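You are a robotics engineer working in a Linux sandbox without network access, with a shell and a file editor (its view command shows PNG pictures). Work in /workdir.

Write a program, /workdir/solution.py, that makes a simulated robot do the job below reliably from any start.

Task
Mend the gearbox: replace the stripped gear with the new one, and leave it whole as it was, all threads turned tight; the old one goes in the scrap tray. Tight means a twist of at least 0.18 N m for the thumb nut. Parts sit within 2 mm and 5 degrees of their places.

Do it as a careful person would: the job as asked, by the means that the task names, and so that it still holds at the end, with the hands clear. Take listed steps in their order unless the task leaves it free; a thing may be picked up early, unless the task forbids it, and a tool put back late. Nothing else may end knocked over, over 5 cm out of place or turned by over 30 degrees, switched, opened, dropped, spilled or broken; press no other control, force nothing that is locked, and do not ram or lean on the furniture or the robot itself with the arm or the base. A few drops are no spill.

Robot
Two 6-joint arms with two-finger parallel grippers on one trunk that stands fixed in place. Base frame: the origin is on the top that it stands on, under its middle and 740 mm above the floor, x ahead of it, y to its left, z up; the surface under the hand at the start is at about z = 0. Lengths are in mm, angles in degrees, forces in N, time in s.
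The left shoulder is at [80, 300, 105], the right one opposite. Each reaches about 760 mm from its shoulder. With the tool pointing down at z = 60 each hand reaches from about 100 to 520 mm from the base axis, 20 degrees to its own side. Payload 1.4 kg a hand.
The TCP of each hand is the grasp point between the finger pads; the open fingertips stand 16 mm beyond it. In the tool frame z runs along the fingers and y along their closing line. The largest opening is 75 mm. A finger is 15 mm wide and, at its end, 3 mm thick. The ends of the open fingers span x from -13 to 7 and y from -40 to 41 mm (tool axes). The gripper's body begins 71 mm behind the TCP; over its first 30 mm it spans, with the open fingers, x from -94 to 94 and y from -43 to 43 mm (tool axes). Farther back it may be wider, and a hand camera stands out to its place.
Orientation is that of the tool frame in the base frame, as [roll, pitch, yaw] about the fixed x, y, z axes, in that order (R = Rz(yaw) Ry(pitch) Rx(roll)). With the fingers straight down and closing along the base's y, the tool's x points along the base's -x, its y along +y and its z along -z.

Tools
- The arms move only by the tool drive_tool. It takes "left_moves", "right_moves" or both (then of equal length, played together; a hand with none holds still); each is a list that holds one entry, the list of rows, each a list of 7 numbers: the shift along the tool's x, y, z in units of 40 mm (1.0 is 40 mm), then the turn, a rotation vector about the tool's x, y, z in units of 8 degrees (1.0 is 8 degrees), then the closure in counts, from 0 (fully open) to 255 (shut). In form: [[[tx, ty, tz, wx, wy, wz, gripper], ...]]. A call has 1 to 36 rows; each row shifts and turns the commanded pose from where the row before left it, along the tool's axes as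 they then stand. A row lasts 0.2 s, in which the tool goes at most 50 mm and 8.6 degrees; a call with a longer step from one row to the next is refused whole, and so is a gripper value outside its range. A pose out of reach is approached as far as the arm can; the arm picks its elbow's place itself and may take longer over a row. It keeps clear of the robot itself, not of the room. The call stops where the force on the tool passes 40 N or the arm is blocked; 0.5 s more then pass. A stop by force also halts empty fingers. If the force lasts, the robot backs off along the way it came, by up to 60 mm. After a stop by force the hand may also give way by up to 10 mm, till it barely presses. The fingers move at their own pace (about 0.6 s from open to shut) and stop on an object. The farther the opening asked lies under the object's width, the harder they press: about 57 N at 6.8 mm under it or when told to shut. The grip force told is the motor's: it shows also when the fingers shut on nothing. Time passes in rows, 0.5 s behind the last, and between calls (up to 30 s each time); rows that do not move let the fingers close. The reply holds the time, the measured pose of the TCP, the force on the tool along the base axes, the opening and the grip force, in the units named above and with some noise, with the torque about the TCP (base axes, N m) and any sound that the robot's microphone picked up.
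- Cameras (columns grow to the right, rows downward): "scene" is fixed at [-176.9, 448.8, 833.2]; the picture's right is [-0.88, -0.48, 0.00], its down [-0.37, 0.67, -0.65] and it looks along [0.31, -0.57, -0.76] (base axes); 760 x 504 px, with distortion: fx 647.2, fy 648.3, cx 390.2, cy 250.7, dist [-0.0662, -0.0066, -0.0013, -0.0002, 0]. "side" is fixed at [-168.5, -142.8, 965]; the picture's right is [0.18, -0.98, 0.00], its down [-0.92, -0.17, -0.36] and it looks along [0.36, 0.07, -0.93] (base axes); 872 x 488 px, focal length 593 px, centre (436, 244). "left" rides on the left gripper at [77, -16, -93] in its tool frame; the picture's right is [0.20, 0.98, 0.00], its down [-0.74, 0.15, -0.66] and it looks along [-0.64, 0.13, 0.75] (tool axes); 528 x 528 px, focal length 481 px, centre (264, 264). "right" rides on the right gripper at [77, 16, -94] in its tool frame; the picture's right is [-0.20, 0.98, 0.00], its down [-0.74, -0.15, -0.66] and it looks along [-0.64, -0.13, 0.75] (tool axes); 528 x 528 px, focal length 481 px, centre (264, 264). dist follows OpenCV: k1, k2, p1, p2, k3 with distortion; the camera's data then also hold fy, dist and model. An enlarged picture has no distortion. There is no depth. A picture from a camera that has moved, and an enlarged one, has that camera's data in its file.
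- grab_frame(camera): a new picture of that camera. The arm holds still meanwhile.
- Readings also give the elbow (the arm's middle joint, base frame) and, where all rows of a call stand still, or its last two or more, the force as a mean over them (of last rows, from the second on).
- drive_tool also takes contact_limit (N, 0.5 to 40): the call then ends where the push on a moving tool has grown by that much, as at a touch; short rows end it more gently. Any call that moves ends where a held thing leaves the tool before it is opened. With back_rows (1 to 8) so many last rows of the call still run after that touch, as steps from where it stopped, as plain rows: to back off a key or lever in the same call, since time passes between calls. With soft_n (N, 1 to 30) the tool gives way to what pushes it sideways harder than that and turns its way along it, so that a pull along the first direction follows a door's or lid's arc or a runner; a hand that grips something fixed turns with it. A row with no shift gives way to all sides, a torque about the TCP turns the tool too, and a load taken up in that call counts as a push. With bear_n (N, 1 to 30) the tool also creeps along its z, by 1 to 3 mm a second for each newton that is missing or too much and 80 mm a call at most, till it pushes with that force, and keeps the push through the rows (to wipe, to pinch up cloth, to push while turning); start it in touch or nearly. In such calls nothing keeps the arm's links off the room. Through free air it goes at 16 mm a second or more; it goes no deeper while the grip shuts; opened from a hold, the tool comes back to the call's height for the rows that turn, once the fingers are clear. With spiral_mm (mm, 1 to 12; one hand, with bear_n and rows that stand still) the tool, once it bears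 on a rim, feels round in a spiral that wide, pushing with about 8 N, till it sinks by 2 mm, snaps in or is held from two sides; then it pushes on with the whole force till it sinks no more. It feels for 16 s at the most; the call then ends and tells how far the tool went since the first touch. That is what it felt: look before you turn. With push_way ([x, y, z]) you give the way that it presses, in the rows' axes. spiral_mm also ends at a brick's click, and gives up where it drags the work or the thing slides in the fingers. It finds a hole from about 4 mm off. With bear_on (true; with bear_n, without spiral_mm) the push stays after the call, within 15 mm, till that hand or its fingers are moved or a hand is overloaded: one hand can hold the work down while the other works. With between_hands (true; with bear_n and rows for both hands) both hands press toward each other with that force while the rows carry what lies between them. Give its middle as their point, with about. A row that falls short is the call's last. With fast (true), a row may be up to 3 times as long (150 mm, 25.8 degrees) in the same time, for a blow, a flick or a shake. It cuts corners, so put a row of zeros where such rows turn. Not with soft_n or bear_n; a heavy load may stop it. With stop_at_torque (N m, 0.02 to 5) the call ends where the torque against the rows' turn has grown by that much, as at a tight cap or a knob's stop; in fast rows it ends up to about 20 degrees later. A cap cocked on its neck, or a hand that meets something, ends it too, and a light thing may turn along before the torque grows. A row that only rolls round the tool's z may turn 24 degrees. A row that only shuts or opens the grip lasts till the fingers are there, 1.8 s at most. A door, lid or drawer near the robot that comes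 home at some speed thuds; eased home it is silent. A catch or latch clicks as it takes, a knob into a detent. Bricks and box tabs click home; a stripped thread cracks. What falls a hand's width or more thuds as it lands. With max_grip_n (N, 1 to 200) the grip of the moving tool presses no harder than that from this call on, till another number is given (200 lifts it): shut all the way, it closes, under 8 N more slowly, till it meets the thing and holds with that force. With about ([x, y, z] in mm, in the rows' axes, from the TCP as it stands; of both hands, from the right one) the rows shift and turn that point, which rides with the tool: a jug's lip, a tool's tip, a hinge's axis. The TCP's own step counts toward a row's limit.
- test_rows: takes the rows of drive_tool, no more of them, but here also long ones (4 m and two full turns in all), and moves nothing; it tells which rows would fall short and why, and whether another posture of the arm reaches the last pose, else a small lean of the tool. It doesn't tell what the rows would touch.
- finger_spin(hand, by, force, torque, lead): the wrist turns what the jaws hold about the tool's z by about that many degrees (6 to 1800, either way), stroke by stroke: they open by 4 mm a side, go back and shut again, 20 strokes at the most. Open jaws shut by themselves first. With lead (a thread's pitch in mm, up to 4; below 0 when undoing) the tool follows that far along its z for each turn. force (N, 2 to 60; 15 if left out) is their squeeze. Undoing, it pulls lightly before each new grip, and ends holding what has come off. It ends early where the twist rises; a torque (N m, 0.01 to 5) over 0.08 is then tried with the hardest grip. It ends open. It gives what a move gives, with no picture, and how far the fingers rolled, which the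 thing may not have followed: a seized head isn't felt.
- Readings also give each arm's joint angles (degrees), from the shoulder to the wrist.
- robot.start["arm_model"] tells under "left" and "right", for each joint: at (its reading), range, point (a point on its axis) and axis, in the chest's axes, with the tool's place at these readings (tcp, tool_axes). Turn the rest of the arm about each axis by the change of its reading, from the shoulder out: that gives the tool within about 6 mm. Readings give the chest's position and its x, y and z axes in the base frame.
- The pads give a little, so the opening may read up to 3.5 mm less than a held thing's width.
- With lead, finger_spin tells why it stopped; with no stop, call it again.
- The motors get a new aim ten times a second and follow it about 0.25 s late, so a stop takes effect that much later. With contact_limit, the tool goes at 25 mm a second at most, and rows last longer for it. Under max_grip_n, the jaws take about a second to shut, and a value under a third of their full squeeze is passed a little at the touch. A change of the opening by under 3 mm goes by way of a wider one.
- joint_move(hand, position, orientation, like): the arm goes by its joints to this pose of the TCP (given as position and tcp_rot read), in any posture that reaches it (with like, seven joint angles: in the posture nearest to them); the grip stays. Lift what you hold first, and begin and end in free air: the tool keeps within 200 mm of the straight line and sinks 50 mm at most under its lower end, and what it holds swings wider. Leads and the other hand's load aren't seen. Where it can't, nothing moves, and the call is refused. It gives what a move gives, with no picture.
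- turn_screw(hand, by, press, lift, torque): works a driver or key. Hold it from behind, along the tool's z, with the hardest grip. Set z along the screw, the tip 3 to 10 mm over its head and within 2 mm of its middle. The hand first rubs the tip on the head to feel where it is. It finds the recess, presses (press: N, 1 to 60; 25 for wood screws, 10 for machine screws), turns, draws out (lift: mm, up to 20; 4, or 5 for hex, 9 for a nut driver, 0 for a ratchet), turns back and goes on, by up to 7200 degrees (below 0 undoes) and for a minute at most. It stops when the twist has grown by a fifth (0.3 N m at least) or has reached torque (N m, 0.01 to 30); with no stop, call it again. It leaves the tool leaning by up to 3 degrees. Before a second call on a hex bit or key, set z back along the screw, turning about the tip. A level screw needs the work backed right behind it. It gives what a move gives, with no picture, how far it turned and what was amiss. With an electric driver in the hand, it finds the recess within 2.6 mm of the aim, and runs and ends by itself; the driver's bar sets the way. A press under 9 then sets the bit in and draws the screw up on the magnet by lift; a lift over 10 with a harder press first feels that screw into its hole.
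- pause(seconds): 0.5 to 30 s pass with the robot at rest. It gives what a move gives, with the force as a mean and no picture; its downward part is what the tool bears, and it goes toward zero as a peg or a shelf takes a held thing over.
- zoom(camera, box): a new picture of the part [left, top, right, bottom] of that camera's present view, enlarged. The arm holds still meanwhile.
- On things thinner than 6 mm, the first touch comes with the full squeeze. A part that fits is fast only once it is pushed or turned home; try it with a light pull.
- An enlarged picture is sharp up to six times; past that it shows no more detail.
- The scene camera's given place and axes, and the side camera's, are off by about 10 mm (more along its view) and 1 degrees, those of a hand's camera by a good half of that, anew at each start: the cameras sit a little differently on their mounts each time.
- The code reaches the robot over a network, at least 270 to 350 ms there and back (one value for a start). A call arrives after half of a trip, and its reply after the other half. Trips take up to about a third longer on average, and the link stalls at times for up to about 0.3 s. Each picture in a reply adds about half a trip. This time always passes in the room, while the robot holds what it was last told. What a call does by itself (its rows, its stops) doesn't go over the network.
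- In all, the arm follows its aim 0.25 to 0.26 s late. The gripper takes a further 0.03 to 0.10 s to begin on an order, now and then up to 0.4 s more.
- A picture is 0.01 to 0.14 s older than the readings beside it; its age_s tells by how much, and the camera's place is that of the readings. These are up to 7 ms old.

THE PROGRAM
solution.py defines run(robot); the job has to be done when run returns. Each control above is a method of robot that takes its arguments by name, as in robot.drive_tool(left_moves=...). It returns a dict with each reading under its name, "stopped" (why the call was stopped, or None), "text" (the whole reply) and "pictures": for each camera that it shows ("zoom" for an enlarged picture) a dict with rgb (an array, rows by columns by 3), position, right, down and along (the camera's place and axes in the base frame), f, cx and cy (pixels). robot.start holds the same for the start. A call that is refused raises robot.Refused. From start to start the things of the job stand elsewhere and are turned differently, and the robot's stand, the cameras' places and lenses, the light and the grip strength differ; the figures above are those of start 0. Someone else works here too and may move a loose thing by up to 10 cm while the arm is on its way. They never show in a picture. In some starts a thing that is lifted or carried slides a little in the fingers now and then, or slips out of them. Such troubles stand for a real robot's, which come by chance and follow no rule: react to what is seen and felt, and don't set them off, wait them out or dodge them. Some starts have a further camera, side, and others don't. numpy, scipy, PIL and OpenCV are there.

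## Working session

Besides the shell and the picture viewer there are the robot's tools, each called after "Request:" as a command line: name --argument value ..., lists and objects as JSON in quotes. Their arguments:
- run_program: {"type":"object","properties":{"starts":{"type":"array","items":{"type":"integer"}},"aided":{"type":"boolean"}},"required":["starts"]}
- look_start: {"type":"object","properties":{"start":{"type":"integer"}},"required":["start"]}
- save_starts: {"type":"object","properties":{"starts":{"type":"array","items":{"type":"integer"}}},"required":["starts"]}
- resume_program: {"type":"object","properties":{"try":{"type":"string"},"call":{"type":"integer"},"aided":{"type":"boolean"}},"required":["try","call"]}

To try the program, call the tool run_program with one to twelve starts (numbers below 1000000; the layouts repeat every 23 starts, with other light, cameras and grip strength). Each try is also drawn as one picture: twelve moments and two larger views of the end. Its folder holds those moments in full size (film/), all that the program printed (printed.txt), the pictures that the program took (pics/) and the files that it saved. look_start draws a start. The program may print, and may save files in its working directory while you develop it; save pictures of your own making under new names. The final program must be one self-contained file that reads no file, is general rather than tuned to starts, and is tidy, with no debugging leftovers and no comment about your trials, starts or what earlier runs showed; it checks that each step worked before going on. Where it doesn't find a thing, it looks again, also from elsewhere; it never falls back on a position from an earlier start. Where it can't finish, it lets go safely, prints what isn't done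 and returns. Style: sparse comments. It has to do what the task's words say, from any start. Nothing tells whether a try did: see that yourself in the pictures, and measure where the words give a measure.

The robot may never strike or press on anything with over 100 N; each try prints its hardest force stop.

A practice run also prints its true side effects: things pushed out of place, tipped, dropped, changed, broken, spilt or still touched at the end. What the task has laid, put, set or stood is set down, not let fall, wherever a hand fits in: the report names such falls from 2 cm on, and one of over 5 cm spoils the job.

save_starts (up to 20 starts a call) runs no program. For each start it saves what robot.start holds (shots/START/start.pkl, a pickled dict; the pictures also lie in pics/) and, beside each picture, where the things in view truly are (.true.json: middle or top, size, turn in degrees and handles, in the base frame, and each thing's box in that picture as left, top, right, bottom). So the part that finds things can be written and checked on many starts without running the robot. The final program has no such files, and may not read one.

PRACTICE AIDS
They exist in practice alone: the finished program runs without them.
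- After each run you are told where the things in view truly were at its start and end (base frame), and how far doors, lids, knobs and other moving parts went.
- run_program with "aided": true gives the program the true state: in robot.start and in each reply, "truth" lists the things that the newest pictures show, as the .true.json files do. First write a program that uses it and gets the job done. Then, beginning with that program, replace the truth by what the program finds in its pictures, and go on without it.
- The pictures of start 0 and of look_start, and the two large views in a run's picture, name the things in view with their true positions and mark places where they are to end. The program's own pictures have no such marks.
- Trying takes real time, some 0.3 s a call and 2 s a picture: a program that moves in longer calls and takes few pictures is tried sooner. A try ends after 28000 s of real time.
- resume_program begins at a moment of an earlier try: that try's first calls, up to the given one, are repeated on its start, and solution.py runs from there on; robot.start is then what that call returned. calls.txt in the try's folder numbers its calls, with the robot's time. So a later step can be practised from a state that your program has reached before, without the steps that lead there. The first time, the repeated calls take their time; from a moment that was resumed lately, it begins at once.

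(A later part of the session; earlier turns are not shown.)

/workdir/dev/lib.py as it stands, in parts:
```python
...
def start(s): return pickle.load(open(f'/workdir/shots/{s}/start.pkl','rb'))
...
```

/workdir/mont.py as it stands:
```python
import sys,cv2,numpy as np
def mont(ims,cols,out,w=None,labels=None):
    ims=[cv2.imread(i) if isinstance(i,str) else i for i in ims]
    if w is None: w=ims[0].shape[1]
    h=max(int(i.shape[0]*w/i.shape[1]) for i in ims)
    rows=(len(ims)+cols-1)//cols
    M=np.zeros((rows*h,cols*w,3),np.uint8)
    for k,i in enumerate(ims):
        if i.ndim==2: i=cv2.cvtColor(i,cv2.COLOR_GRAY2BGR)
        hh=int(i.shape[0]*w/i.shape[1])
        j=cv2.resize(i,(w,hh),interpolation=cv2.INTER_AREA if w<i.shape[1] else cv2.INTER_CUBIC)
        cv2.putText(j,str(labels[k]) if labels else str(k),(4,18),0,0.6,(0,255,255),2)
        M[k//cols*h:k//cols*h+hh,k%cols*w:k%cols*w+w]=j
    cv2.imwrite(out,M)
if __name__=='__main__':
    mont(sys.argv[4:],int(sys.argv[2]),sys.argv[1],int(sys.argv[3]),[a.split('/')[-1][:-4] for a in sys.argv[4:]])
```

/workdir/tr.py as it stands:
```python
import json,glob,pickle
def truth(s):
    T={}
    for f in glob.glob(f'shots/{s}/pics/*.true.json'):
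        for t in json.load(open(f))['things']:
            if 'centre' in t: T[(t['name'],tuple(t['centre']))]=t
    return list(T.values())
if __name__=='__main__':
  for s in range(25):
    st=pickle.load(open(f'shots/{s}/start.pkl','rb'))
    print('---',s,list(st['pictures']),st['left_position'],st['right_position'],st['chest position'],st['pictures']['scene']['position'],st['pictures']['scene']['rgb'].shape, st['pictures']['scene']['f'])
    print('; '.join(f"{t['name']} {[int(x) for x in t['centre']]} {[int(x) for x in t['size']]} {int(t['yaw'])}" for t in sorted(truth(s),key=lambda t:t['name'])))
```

```bash
cd /workdir && ls && ls src dev runs && cat src/a_geom.py src/b_shapes.py
```

```text
dev
last.sh
mont.py
pics
runs
shots
solution.py
src
start0
tr.py
v
dev:
e1.py
fit0.py
kin0.py
lib.py
m1.py
m2.py
m3.py

runs:
003_start19
004_start9
005_start9
006_start9
007_start9
008_start9
009_start9
010_start9
011_start101
011_start124
011_start147
011_start32
011_start55
011_start78

src:
a_geom.py
b_shapes.py
c_vision.py
"""Mend the gearbox: swap the stripped gear for the new one and close the box again.

Lengths are in mm, angles in degrees, poses are 4 x 4 matrices in the base frame.
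Every part's frame has its origin in the middle of its underside, with z up.
"""
from functools import cached_property
from itertools import product

import cv2
import numpy as np
from numpy.linalg import inv, norm
from scipy.optimize import least_squares
from scipy.spatial.transform import Rotation


class Trouble(Exception):
    """A step did not work."""


class Slipped(Trouble):
    """The part is no longer in the fingers."""


# ---------------------------------------------------------------- poses

def frame(axes=np.eye(3), at=(0, 0, 0)):
    pose = np.eye(4)
    pose[:3, :3], pose[:3, 3] = axes, at
    return pose


def shift(x=0.0, y=0.0, z=0.0):
    return frame(at=(x, y, z))


def turn(x=0.0, y=0.0, z=0.0):
    return frame(cv2.Rodrigues(np.radians([float(x), y, z]))[0])


def twist(pose):
    """The shift and the rotation vector of a pose."""
    return np.r_[pose[:3, 3], Rotation.from_matrix(pose[:3, :3]).as_rotvec(degrees=True)]


def untwist(six):
    return shift(*six[:3]) @ turn(*six[3:])


def put(pose, points):
    return np.asarray(points, float) @ pose[:3, :3].T + pose[:3, 3]


def blend(a, b, share):
    return a @ untwist(share * twist(inv(a) @ b))


def wrap(angle, period=360.0):
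    return (angle + period / 2) % period - period / 2


def bearing(vector):
    return np.degrees(np.arctan2(vector[1], vector[0]))


def yaw_of(pose):
    return bearing((pose[0, 0] + pose[1, 1], pose[1, 0] - pose[0, 1]))


def tilt_of(pose):
    return np.degrees(np.arccos(np.clip(pose[2, 2], -1, 1)))


def flat(x, y, yaw=0.0, z=0.0):
    return shift(x, y, z) @ turn(z=yaw)


DOWN = turn(y=180)


# ---------------------------------------------------------------- shapes
# A shape gives samples of its edges (point and tangent) and tells which points are inside it.

def polyline(corners, spacing):
    corners = np.array(corners, float)
    samples = []
    for a, b in zip(corners, corners[1:]):
        count = max(1, round(norm(b - a) / spacing))
        points = a + (np.arange(count)[:, None] + 0.5) / count * (b - a)
        samples.append(np.c_[points, np.tile((b - a) / norm(b - a), (count, 1))])
    return np.vstack(samples)


def circle(radius, z, count, x=0.0, y=0.0):
    angle = (np.arange(count) + 0.5) * 2 * np.pi / count
    c, s = np.cos(angle), np.sin(angle)
    return np.c_[x + radius * c, y + radius * s, 0 * c + z, -s, c, 0 * c]


def flanks(eye, radius, low, high, spacing=1.5):
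    """The two outlines of an upright cylinder."""
    half = np.arccos(min(1.0, radius / (norm(eye[:2]) + 1e-9)))
    angles = np.arctan2(eye[1], eye[0]) + np.array([half, -half])
    return np.vstack([polyline([(x, y, low), (x, y, high)], spacing)
                      for x, y in radius * np.c_[np.cos(angles), np.sin(angles)]])


def rounded(a, b, radius, z, spacing=3.0):
    corners = circle(radius, z, 20)
    corners[:, :2] += np.sign(corners[:, :2]) * (a - radius, b - radius)
    long = [polyline([(radius - a, y, z), (a - radius, y, z)], spacing) for y in (b, -b)]
    short = [polyline([(x, radius - b, z), (x, b - radius, z)], spacing) for x in (a, -a)]
    return np.vstack([corners, *long, *short])


def in_cylinder(p, radius, low, high, x=0.0):
    return ((p[..., 0] - x) ** 2 + p[..., 1] ** 2 < radius ** 2) & (p[..., 2] > low) & (p[..., 2] < high)


def in_block(p, a, b, low, high):
    return (abs(p[..., 0]) < a) & (abs(p[..., 1]) < b) & (p[..., 2] > low) & (p[..., 2] < high)
```

```bash
cd /workdir && cat src/c_vision.py dev/lib.py dev/m3.py
```

```text
# ---------------------------------------------------------------- pictures

class View:
    """A picture, its camera's pose, and the known things that may block the sight."""

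    def __init__(self, picture, pose=None, blockers=()):
        self.rgb = np.ascontiguousarray(picture["rgb"], np.uint8)
        self.f = float(picture["f"])
        self.centre = np.array([picture["cx"], picture["cy"]]) - 0.5
        self.size = np.array(self.rgb.shape[1::-1])
        if picture.get("dist") is not None:
            lens = np.array([[self.f, 0, self.centre[0]], [0, self.f, self.centre[1]], [0, 0, 1]])
            real = lens.copy()
            real[1, 1] = picture.get("fy", self.f)
            self.rgb = cv2.undistort(self.rgb, real, np.array(picture["dist"], float), None, lens)
        self.pose = camera_pose(picture) if pose is None else pose
        self.blockers = list(blockers)

    def project(self, points):
        local = put(inv(self.pose), points)
        return self.centre + self.f * local[..., :2] / np.maximum(local[..., 2:], 1.0)

    def scale(self, point):
        """Pixels per mm at a point."""
        return self.f / max(put(inv(self.pose), point)[2], 1.0)

    def on_plane(self, pixel, height):
        ray = self.pose[:3, :3] @ np.r_[(pixel - self.centre) / self.f, 1]
        return self.pose[:3, 3] + ray * (height - self.pose[2, 3]) / min(ray[2], -1e-3)

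    def frames(self, pixels, border=0):
        return ((pixels >= border) & (pixels <= self.size - 1 - border)).all(-1)

    def sees(self, points, blockers=()):
        seen = self.frames(self.project(points), 2)
        rays = self.pose[:3, 3] - points
        rays /= norm(rays, axis=1, keepdims=True)
        steps = np.r_[0.4, 1:30:1.2, 30:130:2.5]
        marched = points[:, None] + rays[:, None] * steps[:, None]
        for shape, pose in [*self.blockers, *blockers]:
            seen &= ~shape.inside(put(inv(pose), marched)).any(1)
        return seen

    def sample(self, image, pixels, how=cv2.INTER_LINEAR):
        grid = np.asarray(pixels, np.float32)
        if grid.ndim == 2:
            return self.sample(image, grid[:, None], how)[:, 0]
        return cv2.remap(image, grid, None, how)

    @cached_property
    def hsv(self):
        return cv2.cvtColor(cv2.GaussianBlur(self.rgb, (0, 0), 0.7), cv2.COLOR_RGB2HSV)

    @cached_property
    def slopes(self):
        smooth = cv2.GaussianBlur(self.rgb.astype(np.float32), (0, 0), 0.7)
        return [cv2.Scharr(smooth, cv2.CV_32F, *way, scale=1 / 32) for way in ((1, 0), (0, 1))]

    @cached_property
    def grain(self):
        return float(np.percentile(norm(self.slopes[0][::3, ::3], axis=2), 45))

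    def strength(self, across, along, faint):
        """0 to 1: how surely there is an edge, from the squared slopes across and along it."""
        floor = faint ** 2 + (2.5 * self.grain) ** 2
        return across / (across + floor) * (across / (across + along + 1e-6)) ** 4

    def edge_maps(self, step, faint):
        """Coarse, widened maps of the edges that run in each of eight directions."""
        gx, gy = self.slopes
        xx, xy, yy = (gx * gx).sum(2), (gx * gy).sum(2), (gy * gy).sum(2)
        maps = []
        for angle in np.arange(8) * np.pi / 8:
            c, s = float(np.cos(angle)), float(np.sin(angle))
            across = c * c * xx + 2 * c * s * xy + s * s * yy
            edge = cv2.blur(self.strength(across, xx + yy - across, faint), (3, 3))
            edge = cv2.dilate(edge, np.ones((step | 1,) * 2, np.uint8))[::step, ::step]
            maps.append(cv2.GaussianBlur(edge, (0, 0), 0.7) - 0.6 * cv2.blur(edge, (11, 11)))
        return np.array(maps)


def camera_pose(picture):
    u, _, v = np.linalg.svd(np.array([picture[k] for k in ("right", "down", "along")], float).T)
    return frame(u @ v, picture["position"])


def visible_edges(view, shape, pose):
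    edges = shape.edges(put(inv(pose), view.pose[:3, 3]))
    return edges[view.sees(put(pose, edges[:, :3]), [(shape, pose)])]


def drawn(view, edges, pose):
    """Where edge samples fall in the picture, and their normals there."""
    pixels = view.project(put(pose, edges[:, :3]))
    along = view.project(put(pose, edges[:, :3] + 0.1 * edges[:, 3:])) - pixels
    along /= norm(along, axis=1, keepdims=True) + 1e-9
    return pixels, along[:, ::-1] * (-1, 1)


def edge_peaks(view, pixels, normals, reach, faint):
    """Offsets along the normals, and how surely an edge lies at each."""
    offsets = np.arange(-reach - 0.5, reach + 0.6, 0.25 if reach < 6 else 0.5)
    grid = pixels[:, None] + normals[:, None] * offsets[:, None]
    gx, gy = (view.sample(g, grid, cv2.INTER_CUBIC) for g in view.slopes)
    nx, ny = normals[:, None, :1], normals[:, None, 1:]
    across, along = ((gx * nx + gy * ny) ** 2).sum(2), ((gx * ny - gy * nx) ** 2).sum(2)
    peak = (across[:, 1:-1] > across[:, 2:]) & (across[:, 1:-1] >= across[:, :-2])
    nearby = cv2.dilate(across.astype(np.float32), np.ones((1, 25 if reach < 6 else 13), np.uint8))
    sure = view.strength(across, along, faint) * np.minimum(1, 6 * across / (nearby + 1e-6))
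    return offsets[1:-1], peak * sure[:, 1:-1]


def snap(view, shape, pose, prior, slack, reaches=(6, 4, 3, 3)):
    """Pull a shape's outline onto the picture's edges.

    Slack is how far the pose may stray from the prior, along and about its own axes.
    Gives the pose and the share of the outline that lies on edges.
    """
    pivot = shift(z=shape.middle)
    pose, prior = pose @ pivot, prior @ pivot
    stiff = np.diag(1 / np.square(slack, dtype=float))
    for reach in reaches:
        edges = visible_edges(view, shape, pose @ inv(pivot)) - [0, 0, shape.middle, 0, 0, 0]
        if len(edges) < 25:
            return pose @ inv(pivot), 0.0
        pixels, normals = drawn(view, edges, pose)
        offsets, sure = edge_peaks(view, pixels, normals, reach, shape.faint)
        nudged = [view.project(put(pose @ untwist(e), edges[:, :3])) for e in 0.01 * np.eye(6)]
        jacobian = ((np.array(nudged) - pixels) * normals).sum(2).T / 0.01
        strayed, move = twist(inv(prior) @ pose), np.zeros(6)
        for blur in np.geomspace(0.4 * reach, max(0.7, 0.18 * reach), 6):
            weight = sure * np.exp(-0.5 * ((offsets - (jacobian @ move)[:, None]) / blur) ** 2)
            weight /= weight.sum(1, keepdims=True) + 0.15
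            trust = 0.5 / blur ** 2
            move = np.linalg.solve(trust * (jacobian.T * weight.sum(1)) @ jacobian + stiff,
                                   trust * jacobian.T @ (weight @ offsets) - stiff @ strayed)
        pose = pose @ untwist(move)
    return pose @ inv(pivot), 1.15 * weight.sum() / (len(edges) + 10)


def search(view, shape, guesses, span, keep=3):
    """Slide each guessed pose across the picture by up to span mm; gives the best few."""
    scale = view.scale(put(guesses[0], (0, 0, shape.middle)))
    step = int(np.clip(round(shape.detail * scale), 1, 6))
    reach = int(min(span * scale, 320) / step) + 1
    maps = np.pad(view.edge_maps(step, shape.faint), ((0, 0), (reach, reach + 1), (reach, reach + 1)))
    found = []
    for guess in guesses:
        edges = visible_edges(view, shape, guess)
        pixels, normals = drawn(view, edges, guess)
        ways = np.round(bearing(normals.T) / 22.5).astype(int) % 8
        votes = np.zeros((2 * reach + 1,) * 2, np.float32)
        for way, (u, v) in zip(ways, np.round(pixels / step).astype(int)):
            votes += maps[way, v:v + 2 * reach + 1, u:u + 2 * reach + 1]
        slide = (np.array(np.unravel_index(votes.argmax(), votes.shape))[::-1] - reach) * step
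        middle = put(guess, (0, 0, shape.middle))
        moved = view.on_plane(view.project(middle) + slide, middle[2]) - middle
        found.append((votes.max() / (len(edges) + 40), shift(*moved) @ guess))
    return [pose for _, pose in sorted(found, key=lambda f: -f[0])[:keep]]


def locate(view, shape, guesses, span, slack, keep=3):
    fits = [snap(view, shape, pose, pose, slack, (12, 8, 5, 3, 3))
            for pose in search(view, shape, guesses, span, keep)]
    return max(fits, key=lambda fit: fit[1])


import glob,sys,json,pickle,time,os
sys.path.insert(0,'/workdir')
for _f in sorted(glob.glob('/workdir/src/[a-y]_*.py')): exec(compile(open(_f).read(),_f,'exec'))
from mont import mont
from tr import truth
np.set_printoptions(precision=2,suppress=True,linewidth=200)
def loadpic(f):
    p={k:np.array(v) if isinstance(v,list) else v for k,v in json.load(open(f[:-4]+'.json')).items()};p['rgb']=cv2.imread(f)[...,::-1].copy();return p
def start(s): return pickle.load(open(f'/workdir/shots/{s}/start.pkl','rb'))
def tool(r,h): return frame(Rotation.from_euler('xyz',r[h+'_tcp_rot'],degrees=True).as_matrix(),r[h+'_position'])
def MOUNT(h):
    s=1 if h=='right' else -1
    return camera_pose(dict(position=[77.45,16*s,-92.9],right=[-.2028*s,.9792,0],down=[-.7385,-.1529*s,-.6567],along=[-.643,-.1332*s,.7542]))
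def over(view,items,k=2,crop=None):
    im=cv2.resize(view.rgb[...,::-1],None,fx=k,fy=k,interpolation=cv2.INTER_CUBIC);U=[]
    for shape,pose in items:
        e=visible_edges(view,shape,pose)
        for u in (view.project(put(pose,e[:,:3]))+.5)*k-.5:
            U.append(u);cv2.circle(im,(int(round(u[0]*8)),int(round(u[1]*8))),7,(255,0,255),-1,cv2.LINE_AA,3)
    if crop and U:
        U=np.array(U);c=(U.min(0)+U.max(0))/2;r=int((U.max(0)-U.min(0)).max()+2*crop);im=cv2.getRectSubPix(im,(r,r),tuple(c))
    return im
def bundle(views,poses,priors,slack,make,g,gs,iters=(4,3,3,3,3,3)):
    "joint fit of geometry g and poses; make(g,i) gives the shape"
    g=np.array(g,float);g0=g.copy();n=len(g)
    for reach in iters:
        H=np.diag(1/np.square(gs*np.ones(n)));b=-H@(g-g0);keep=[];sc=[]
        for i,v in enumerate(views):
            sh=make(g,i);eye=put(inv(poses[i]),v.pose[:3,3]);E=sh.edges(eye);ok=v.sees(put(poses[i],E[:,:3]),[(sh,poses[i])]);E=E[ok]
            px,nr=drawn(v,E,poses[i]);off,sure=edge_peaks(v,px,nr,reach,sh.faint)
            w=sure*np.exp(-.5*(off/(reach*.35))**2);w/=w.sum(1,keepdims=True)+.15;W=w.sum(1);r=w@off;sc.append(W.mean())
            Jp=np.array([((v.project(put(poses[i]@untwist(e),E[:,:3]))-px)*nr).sum(1) for e in 1e-3*np.eye(6)]).T*1e3
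            Jg=np.array([((v.project(put(poses[i],make(g+e,i).edges(eye)[ok,:3]))-px)*nr).sum(1) for e in 1e-6*np.eye(n)]).T*1e6
            S=np.diag(1/np.square(slack,dtype=float));A=(Jp.T*W)@Jp+S;B=(Jp.T*W)@Jg;a=Jp.T@r-S@twist(inv(priors[i])@poses[i])
            H+=(Jg.T*W)@Jg-B.T@inv(A)@B;b+=Jg.T@r-B.T@inv(A)@a;keep.append((A,B,a))
        dg=inv(H)@b;g+=dg
        for i,(A,B,a) in enumerate(keep): poses[i]=poses[i]@untwist(inv(A)@(a-B@dg))
    return g,np.sqrt(np.diag(inv(H))),np.array(sc)
exec(open('dev/lib.py').read())
class F:
    middle,faint,detail=0,5,.8
    def __init__(s,g,w): s.g,s.w=g,w
    def inside(s,p): return np.zeros(p.shape[:-1],bool)
    def edges(s,eye):
        g=s.g
        def L(a,b,n): return polyline([a,b],norm(np.subtract(a,b))/n)
        e=np.vstack([L((g[0],g[1],-40),(g[2],g[3],-12),16),L((g[4],g[5],-5),(g[6],g[7],14),20),L((g[8],2.2,g[9]),(g[8],1.2,g[9]),3),L((2.5,g[15],g[10]),(-4.5,g[15],g[10]),10),L((g[11],g[14],14),(g[12],g[13],-30),36)])
        e[:,1]+=s.w/2
        return np.vstack([e,e*[1,-1,1,1,-1,1]])
g=[10,20,7,6.5,6.5,5,4.3,3,4,16,15.6,-6.5,-28,0,0,0]
# first shape from hand-picked points
p=loadpic('runs/006_start9/pics/002_right.png');v=View(p,DOWN@MOUNT('right'))
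pts={'D':((134.3,237.3),(402,191.3)),'E':((147,263),(403,222)),'C':((124,238),(414,190)),'B':((82,304),(463,250))}
for k,(a,b) in pts.items():
    r=least_squares(lambda X:np.r_[v.project(put(DOWN,X*[1,-1,1]))+.5-a,v.project(put(DOWN,X))+.5-b],[0,37,0.]);print(k,r.x,r.fun)
views=[];ws=[]
for s in range(40):
    st=start(s)
    for h in('left','right'): views.append(View(st['pictures'][h],DOWN@MOUNT(h)));ws.append(st[h+'_gripper_width'])
for it in range(3):
    fits=[locate(v,F(g,75),[DOWN@shift(z=z) for z in(-12,-8,-4,0,4,8,12)],20,[5,5,5,.6,.6,.6],2) for v in views]
    sc=np.array([f[1] for f in fits]);ok=np.where(sc>np.percentile(sc,25))[0];print(np.percentile(sc,[0,10,25,50,100]))
    P=[fits[i][0] for i in ok]
    g,sd,sc=bundle([views[i] for i in ok],P,[DOWN]*len(ok),[4,4,4,.6,.6,.6],lambda g,i:F(g,75),g,np.array([3]*14+[.2,.2]),(12,8,6,4,3,3) if it==0 else (4,3,3,3))
    print(g,'\n',sd,sc.mean())
T=np.array([twist(inv(DOWN)@p) for p in P]);print(T.mean(0),T.std(0),abs(T).max(0),np.std(ws))
mont([over(views[i],[(F(g,75),fits[i][0])],1) for i in np.argsort([f[1] for f in fits])[[0,1,2,40]]],4,'v/a.png',400)
```

```bash
cd /workdir && cat dev/kin0.py; cat tr.py mont.py last.sh; cat dev/e1.py
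```

```text
import numpy as np, cv2, pickle, time
T0=time.time()
from scipy.spatial.transform import Rotation as Rot
np.set_printoptions(precision=2,suppress=True,linewidth=200)
def Rx(a): return Rot.from_euler('x',a,degrees=True).as_matrix()
def Ry(a): return Rot.from_euler('y',a,degrees=True).as_matrix()
def Rz(a): return Rot.from_euler('z',a,degrees=True).as_matrix()
def rv(R): return Rot.from_matrix(R).as_rotvec(degrees=True)
def Rv(v): return Rot.from_rotvec(v,degrees=True).as_matrix()
DOWN=np.diag([-1.,1,-1])
def fk(h,q):
    s=1 if h=='right' else -1
    R=Rz(s*q[0]); p=np.array([60,-300*s,0])+R@[20,0,105]
    R=R@Ry(q[1]); p=p+R@[0,0,264]; el=p
    R=R@Ry(q[3]); p=p+R@[-60,0,245]
    R=R@Ry(q[4]); p=p+R@[0,0,74]
    R=R@Rx(s*(q[5]-90))@Rz(s*q[6]); p=p+R@[44,0,166.2]
    return p,R,el
def pose(r,h): return np.array(r[h+'_position'],float),Rot.from_euler('xyz',r[h+'_tcp_rot'],degrees=True).as_matrix()
class A:
    def __init__(s,robot,h,log):
        s.robot=robot;s.h=h;s.r=robot.start;s.p,s.R=pose(s.r,h);s.cp,s.cR=s.p.copy(),s.R.copy();s.g=0;s.log=log
    def took(s,r,tag=''):
        s.r=r;s.p,s.R=pose(r,s.h);h=s.h
        s.log.append((tag,h,s.cp.copy(),s.cR.copy(),r))
        print(len(s.log),tag,'rt',int(time.time()-T0),'t',r['time'],'p',s.p,'F',r[h+'_force'],r[h+'_torque'][2],'w',r[h+'_gripper_width'],r[h+'_finger_force'])
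        ex=[l for l in r['text'].split('\n') if not l.startswith(('left_','right_','chest','time','right joints allow','left joints allow'))]
        if ex: print('    ',ex)
        if r['stopped'] or 'out of reach' in r['text']: s.cp,s.cR=s.p.copy(),s.R.copy()
        return r
    def go(s,p,R=None,g=None,v=30,w=7,hold=0,tag='',**kw):
        p=np.array(p,float);R=s.cR if R is None else R
        if g is not None: s.g=g
        a=rv(s.cR.T@R);n=int(max(1,np.ceil(np.linalg.norm(p-s.cp)/v),np.ceil(np.linalg.norm(a)/w)))
        rows=[];Rc=s.cR
        for i in range(n):
            rows.append([*(Rc.T@(p-s.cp)/n/40),*(a/n/8),s.g]);Rc=Rc@Rv(a/n)
        rows+=[[0,0,0,0,0,0,s.g]]*hold
        s.cp,s.cR=p,R
        return s.took(s.robot.drive_tool(**{s.h+'_moves':[[[float(x) for x in r] for r in rows]]},**kw),tag)
    def pic(s,cam=None):
        r=s.robot.grab_frame(camera=cam or s.h); s.log.append(('pic',s.h,s.cp,s.cR,r)); return r
    def zoom(s,cam,X,r):
        if cam in ('left','right'):
            st=s.robot.start;p0=st['pictures'][cam];P,R=pose(st,cam);P1,R1=pose(s.r,cam);M=R1@R.T
            p=dict(p0,position=P1+M@(p0['position']-P),right=M@p0['right'],down=M@p0['down'],along=M@p0['along'])
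        else: p=s.robot.start['pictures'][cam]
        c,d=proj(p,X);h=r*p['f']/d;H,W=p['rgb'].shape[:2]
        return s.zbox(cam,[int(np.clip(c[0]-h,0,W-10)),int(np.clip(c[1]-h,0,H-10)),int(np.clip(c[0]+h,10,W)),int(np.clip(c[1]+h,10,H))])
    def zbox(s,cam,box):
        r=s.robot.zoom(camera=cam,box=box); s.log.append(('zoom '+cam,s.h,s.cp,s.cR,r)); return r
def proj(p,X):
    d=np.array(X,float)-p['position']
    return np.stack([p['cx']+p['f']*(d@p['right'])/(d@p['along']),p['cy']+p['f']*(d@p['down'])/(d@p['along'])],-1), d@p['along']
def run(robot):
    log=[]
    try: exp(robot,log)
    finally: pickle.dump(log,open('log.pkl','wb')); print(' '*1500)
import json,glob,pickle
def truth(s):
    T={}
    for f in glob.glob(f'shots/{s}/pics/*.true.json'):
        for t in json.load(open(f))['things']:
            if 'centre' in t: T[(t['name'],tuple(t['centre']))]=t
    return list(T.values())
if __name__=='__main__':
  for s in range(25):
    st=pickle.load(open(f'shots/{s}/start.pkl','rb'))
    print('---',s,list(st['pictures']),st['left_position'],st['right_position'],st['chest position'],st['pictures']['scene']['position'],st['pictures']['scene']['rgb'].shape, st['pictures']['scene']['f'])
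    print('; '.join(f"{t['name']} {[int(x) for x in t['centre']]} {[int(x) for x in t['size']]} {int(t['yaw'])}" for t in sorted(truth(s),key=lambda t:t['name'])))
import sys,cv2,numpy as np
def mont(ims,cols,out,w=None,labels=None):
    ims=[cv2.imread(i) if isinstance(i,str) else i for i in ims]
    if w is None: w=ims[0].shape[1]
    h=max(int(i.shape[0]*w/i.shape[1]) for i in ims)
    rows=(len(ims)+cols-1)//cols
    M=np.zeros((rows*h,cols*w,3),np.uint8)
    for k,i in enumerate(ims):
        if i.ndim==2: i=cv2.cvtColor(i,cv2.COLOR_GRAY2BGR)
        hh=int(i.shape[0]*w/i.shape[1])
        j=cv2.resize(i,(w,hh),interpolation=cv2.INTER_AREA if w<i.shape[1] else cv2.INTER_CUBIC)
        cv2.putText(j,str(labels[k]) if labels else str(k),(4,18),0,0.6,(0,255,255),2)
        M[k//cols*h:k//cols*h+hh,k%cols*w:k%cols*w+w]=j
    cv2.imwrite(out,M)
if __name__=='__main__':
    mont(sys.argv[4:],int(sys.argv[2]),sys.argv[1],int(sys.argv[3]),[a.split('/')[-1][:-4] for a in sys.argv[4:]])
d=$(ls -d /workdir/runs/* | sort -V | tail -1); echo $d; grep '[^ ]' $d/printed.txt | cut -c1-${1:-220}
def exp(robot,log):
    a=A(robot,'right',log)
    a.go([288,-278,125],Rz(0)@DOWN);a.pic()
    a.go([288,-278,60]);a.pic();a.zbox('right',[140,40,360,260])
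    a.go([288,-278,150])
    for x,y,z,yaw in [(171,-123,150,-30),(171,-123,150,20),(171,-123,128,-10),(171,-123,150,80),(171,-123,150,150),(250,-250,150,118),(160,-250,150,85),(110,-160,150,20),(220,-80,160,-30)]:
        a.go([x,y,z],Rz(yaw)@DOWN,w=8.5,v=40);a.pic()
```

```bash
cd /workdir && python3 mont.py v/m.png 4 400 runs/006_start9/pics/015_right.png runs/009_start9/pics/048_right.png runs/009_start9/pics/056_right.png runs/009_start9/pics/060_right.png runs/010_start9/pics/065_right.png runs/010_start9/pics/074_right.png runs/010_start9/pics/080_right.png runs/010_start9/pics/088_right.png runs/010_start9/pics/096_right.png runs/010_start9/pics/101_right.png runs/010_start9/pics/105_right.png start0/pics/000_scene.png; ls runs/010_start9/pics | tr '\n' ' '
```

```text
059_right.json 059_right.png 065_right.json 065_right.png 068_right.json 068_right.png 074_right.json 074_right.png 080_right.json 080_right.png 083_right.json 083_right.png 088_right.json 088_right.png 096_right.json 096_right.png 101_right.json 101_right.png 102_zoom.json 102_zoom.png 105_right.json 105_right.png 106_zoom.json 106_zoom.png 
```

View /workdir/v/m.png

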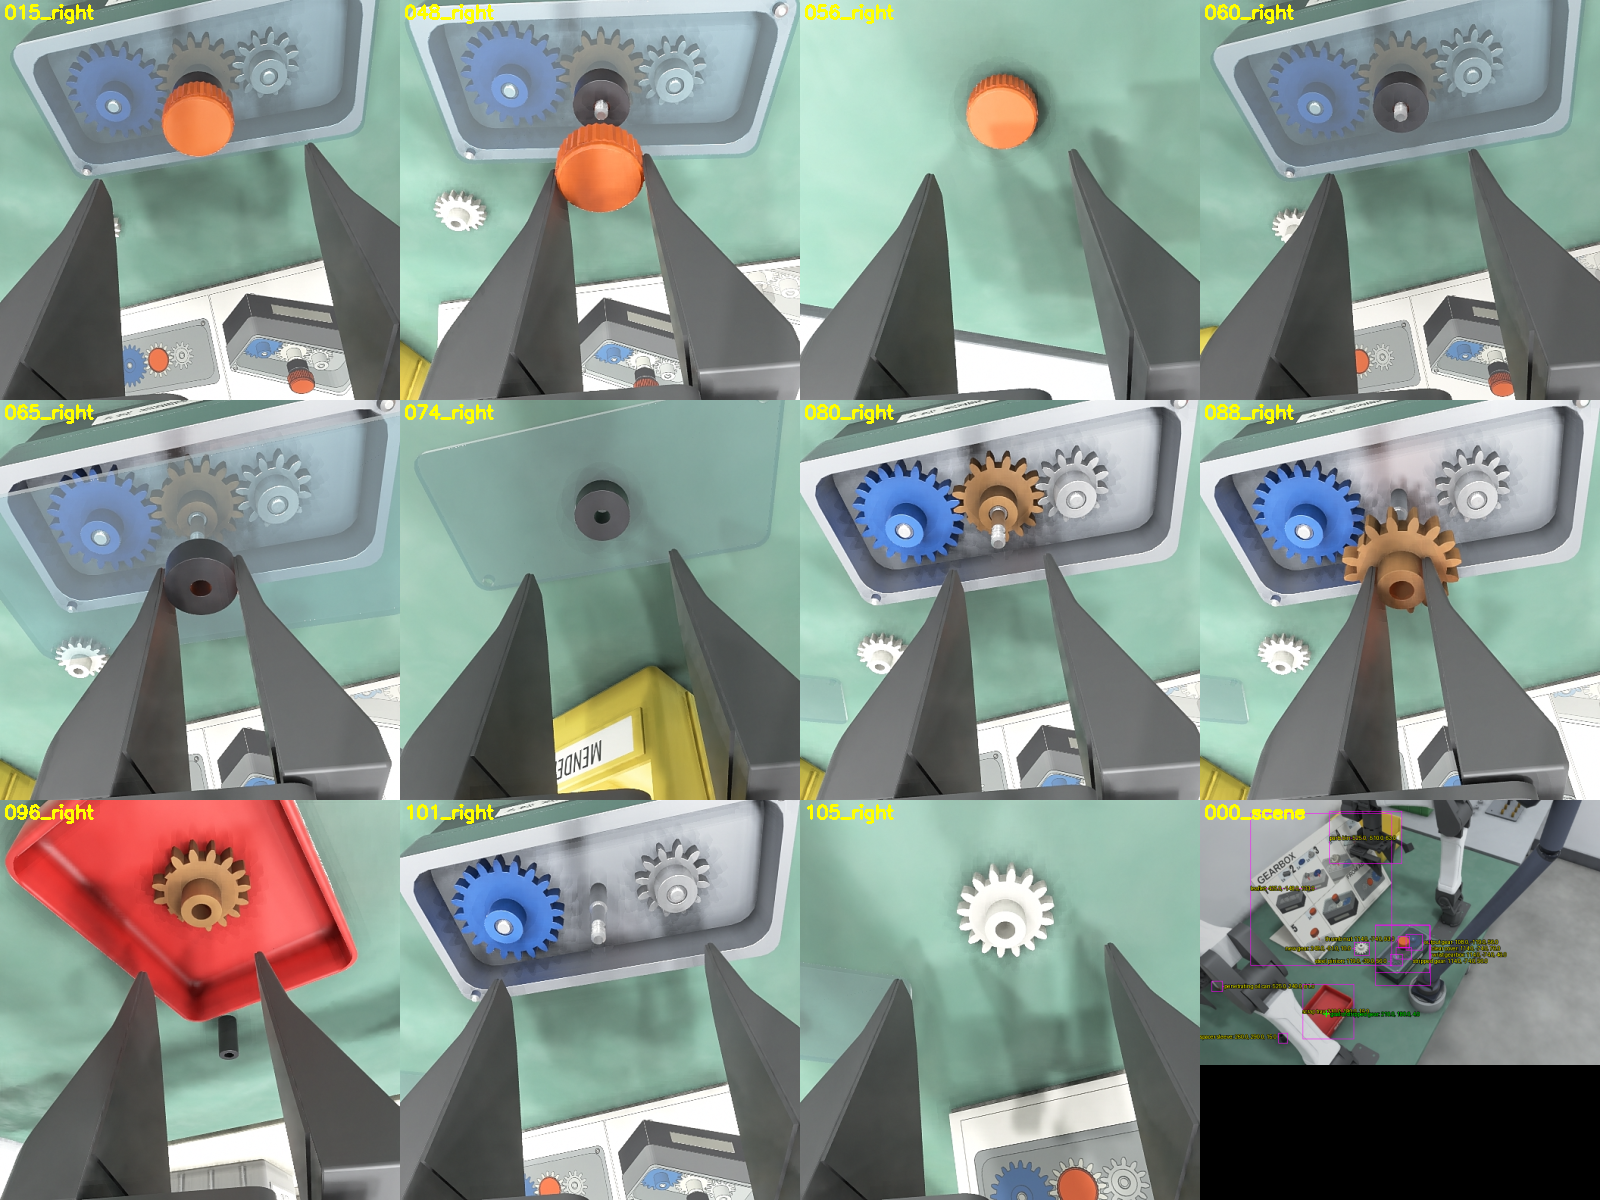

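```bash
cd /workdir && python3 - <<'E'
from tr import truth
from collections import Counter
c=Counter()
for s in range(23):
    for t in truth(s): c[(t['name'],tuple(t['size']) if t['name'] not in () else 0)]+=1
for k,v in sorted(c.items()): print(k,v)
for s in range(23):
    T={t['name']:t for t in truth(s)}
    for t in truth(s+23) if s<17 else []: 
        if t['name'] not in T: T[t['name']]=t
    print(s,' | '.join(f"{n.split()[-1][:4]} {int(t['centre'][0])},{int(t['centre'][1])},{int(t['yaw'])}" for n,t in sorted(T.items()) if n.split()[-1] in('gearbox','leaflet','tray','bin','can','sleeve') or n=='new gear'))
E
python3 -c "
import pickle
st=pickle.load(open('/workdir/shots/0/start.pkl','rb'));print(st['arm_model']['right']);print([k for k in st]);print({k:(v if k!='rgb' else 0) for k,v in st['pictures']['scene'].items()})"
```

```text
('clear cover', (164.0, 80.0, 16.0)) 23
('leaflet', (420.0, 193.0, 265.0)) 23
('lid', (66.0, 66.0, 46.0)) 23
('new gear', (45.0, 45.0, 20.0)) 23
('output gear', (55.0, 55.0, 20.0)) 23
('parts bin', (150.0, 235.0, 125.0)) 31
('penetrating oil can', (66.0, 66.0, 162.0)) 23
('scrap tray', (130.0, 100.0, 30.0)) 23
('spacer sleeve', (14.0, 13.0, 29.0)) 23
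('steel pinion', (35.0, 35.0, 20.0)) 23
('stripped gear', (45.0, 45.0, 20.0)) 23
('thumb nut', (32.0, 32.0, 18.0)) 23
('wrist gearbox', (164.0, 80.0, 91.0)) 23
0 leaf 425,-148,-92 | gear 249,-51,44 | bin 525,-510,-90 | can 525,240,-80 | tray 210,180,-90 | slee 260,290,-80 | gear 114,-74,-97
1 leaf 478,-80,-86 | gear 133,-152,-124 | bin 525,-510,-90 | can 525,240,-80 | tray 210,180,-90 | slee 260,290,-80 | gear 311,-164,-91
2 leaf 520,-112,-83 | gear 21,-167,-23 | bin 525,-510,-90 | can 525,240,-80 | tray 210,180,-90 | slee 260,290,-80 | gear 269,-161,-116
3 leaf 414,38,-89 | gear 82,-162,87 | bin 525,-310,-90 | can 525,440,-80 | tray 210,380,-90 | slee 260,490,-80 | gear 157,97,-60
4 leaf 500,-134,-94 | gear 180,-217,105 | bin 525,-510,-90 | can 525,240,-80 | tray 210,180,-90 | slee 260,290,-80 | gear 265,-46,-71
5 leaf 456,-255,-91 | gear 78,-109,-63 | bin 525,-610,-90 | can 525,140,-80 | tray 206,-81,-92 | slee 260,190,-80 | gear 297,-442,-92
6 leaf 406,-81,-96 | gear 32,-151,-60 | bin 525,-510,-90 | can 525,240,-80 | tray 210,180,-90 | slee 260,290,-80 | gear 193,-111,-90
7 leaf 476,-196,-92 | gear 229,-250,95 | bin 525,680,-93 | can 525,190,-80 | tray 210,130,-90 | slee 260,240,-80 | gear 206,-102,-20
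8 leaf 471,-85,-85 | gear 201,-399,121 | bin 525,-510,-90 | can 525,240,-80 | tray 210,180,-90 | slee 260,290,-80 | gear 152,-78,-26
9 leaf 520,-168,-89 | gear 288,-278,-74 | bin 525,680,-93 | can 525,190,-80 | tray 210,130,-90 | slee 260,240,-80 | gear 171,-123,-101
10 leaf 469,-149,-91 | gear 299,-227,-145 | bin 525,-510,-90 | can 525,240,-80 | tray 210,180,-90 | slee 260,290,-80 | gear 153,-51,-82
11 leaf 455,81,-98 | gear 107,-70,-10 | bin 525,-310,-90 | can 525,440,-80 | tray 210,380,-90 | slee 260,490,-80 | gear 153,149,-108
12 leaf 495,-205,-93 | gear 3,-175,126 | bin 525,-510,-90 | can 525,240,-80 | tray 210,180,-90 | slee 260,290,-80 | gear 142,-23,-122
13 leaf 445,-194,-81 | gear 98,-18,-32 | bin 525,-510,-90 | can 525,240,-80 | tray 210,180,-90 | slee 260,290,-80 | gear 209,-120,-70
14 leaf 435,81,-77 | gear 66,-134,166 | bin 525,-690,-87 | can 525,440,-80 | tray 210,380,-90 | slee 260,490,-80 | gear 191,55,-72
15 leaf 405,98,-84 | gear 155,-113,-144 | bin 525,-690,-87 | can 525,440,-80 | tray 210,380,-90 | slee 260,490,-80 | gear 134,120,-9
16 leaf 430,132,-87 | gear 220,-157,-98 | bin 525,-690,-87 | can 525,440,-80 | tray 210,380,-90 | slee 260,490,-80 | gear 152,20,-90
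17 leaf 475,11,-80 | gear 58,-83,39 | bin 525,-690,-87 | can 525,440,-80 | tray 210,380,-90 | slee 260,490,-80 | gear 213,117,-31
18 leaf 504,-137,-82 | gear 25,-89,-120 | bin 525,-510,-90 | can 525,240,-80 | tray 210,180,-90 | slee 260,290,-80 | gear 239,-34,-150
19 leaf 446,65,-87 | gear 79,-65,60 | bin 525,-310,-90 | can 525,440,-80 | tray 210,380,-90 | slee 260,490,-80 | gear 174,165,-87
20 leaf 440,67,-103 | gear 110,-163,65 | bin 525,-690,-87 | can 525,440,-80 | tray 210,380,-90 | slee 260,490,-80 | gear 188,3,-136
21 leaf 432,-52,-89 | gear 234,-27,-89 | bin 525,-510,-90 | can 525,240,-80 | tray 210,180,-90 | slee 260,290,-80 | gear 88,-137,-27
22 leaf 438,-215,-83 | gear -24,-279,173 | bin 475,680,-93 | can 475,190,-80 | tray 160,130,-90 | slee 210,240,-80 | gear 144,-101,-119
{'at': [0.27, 4.04, 0.0, 99.14, 76.97, 89.89, 0.63], 'range': [[-148.0, 173.0], [-88.0, 118.0], [0.0, 0.0], [2.0, 175.0], [-88.0, 88.0], [2.0, 178.0], [-118.0, 118.0]], 'point': [[60.0, -300.0, -40.9], [80.0, -299.9, 0.0], [80.0, -299.9, 0.0], [98.6, -299.8, 263.4], [350.8, -298.6, 265.9], [390.1, -298.4, 191.8], [350.5, -298.5, 156.6]], 'axis': [[0.0, 0.0, 1.0], [-0.0048, 1.0, 0.0], [0.0, 0.0, 0.0], [-0.0048, 1.0, 0.0], [-0.0048, 1.0, 0.0], [-1.0, -0.0048, 0.0026], [-0.0026, 0.0019, -1.0]], 'slides': [False, False, False, False, False, False, False], 'tcp': [306.2, -298.0, 25.7], 'tool_axes': [[-1.0, 0.0062, 0.0026], [0.0062, 1.0, 0.0018], [-0.0026, 0.0019, -1.0]]}
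['stopped', 'text', 'time', 'left_position', 'left_tcp_rot', 'left_force', 'left_torque', 'left_gripper_width', 'left_finger_force', 'left_joint angles', 'left_elbow', 'right_position', 'right_tcp_rot', 'right_force', 'right_torque', 'right_gripper_width', 'right_finger_force', 'right_joint angles', 'right_elbow', 'chest position', 'chest axes', 'pictures', 'arm_model']
{'position': array([-176.9,  448.8,  833.2]), 'right': array([-0.8767, -0.481 ,  0.    ]), 'down': array([-0.3656,  0.6664, -0.6498]), 'along': array([ 0.3125, -0.5697, -0.7601]), 'f': 647.2, 'cx': 390.2, 'cy': 250.7, 'fy': 648.3, 'dist': array([-0.0662, -0.0066, -0.0013, -0.0002,  0.    ]), 'model': 'radial', 'age_s': 0.054, 'rgb': 0}
```

```bash
cd /workdir && python3 mont.py v/m.png 3 560 runs/010_start9/pics/102_zoom.png runs/010_start9/pics/106_zoom.png runs/003_start19/pics/001_zoom.png
```

```text
(no output)
```

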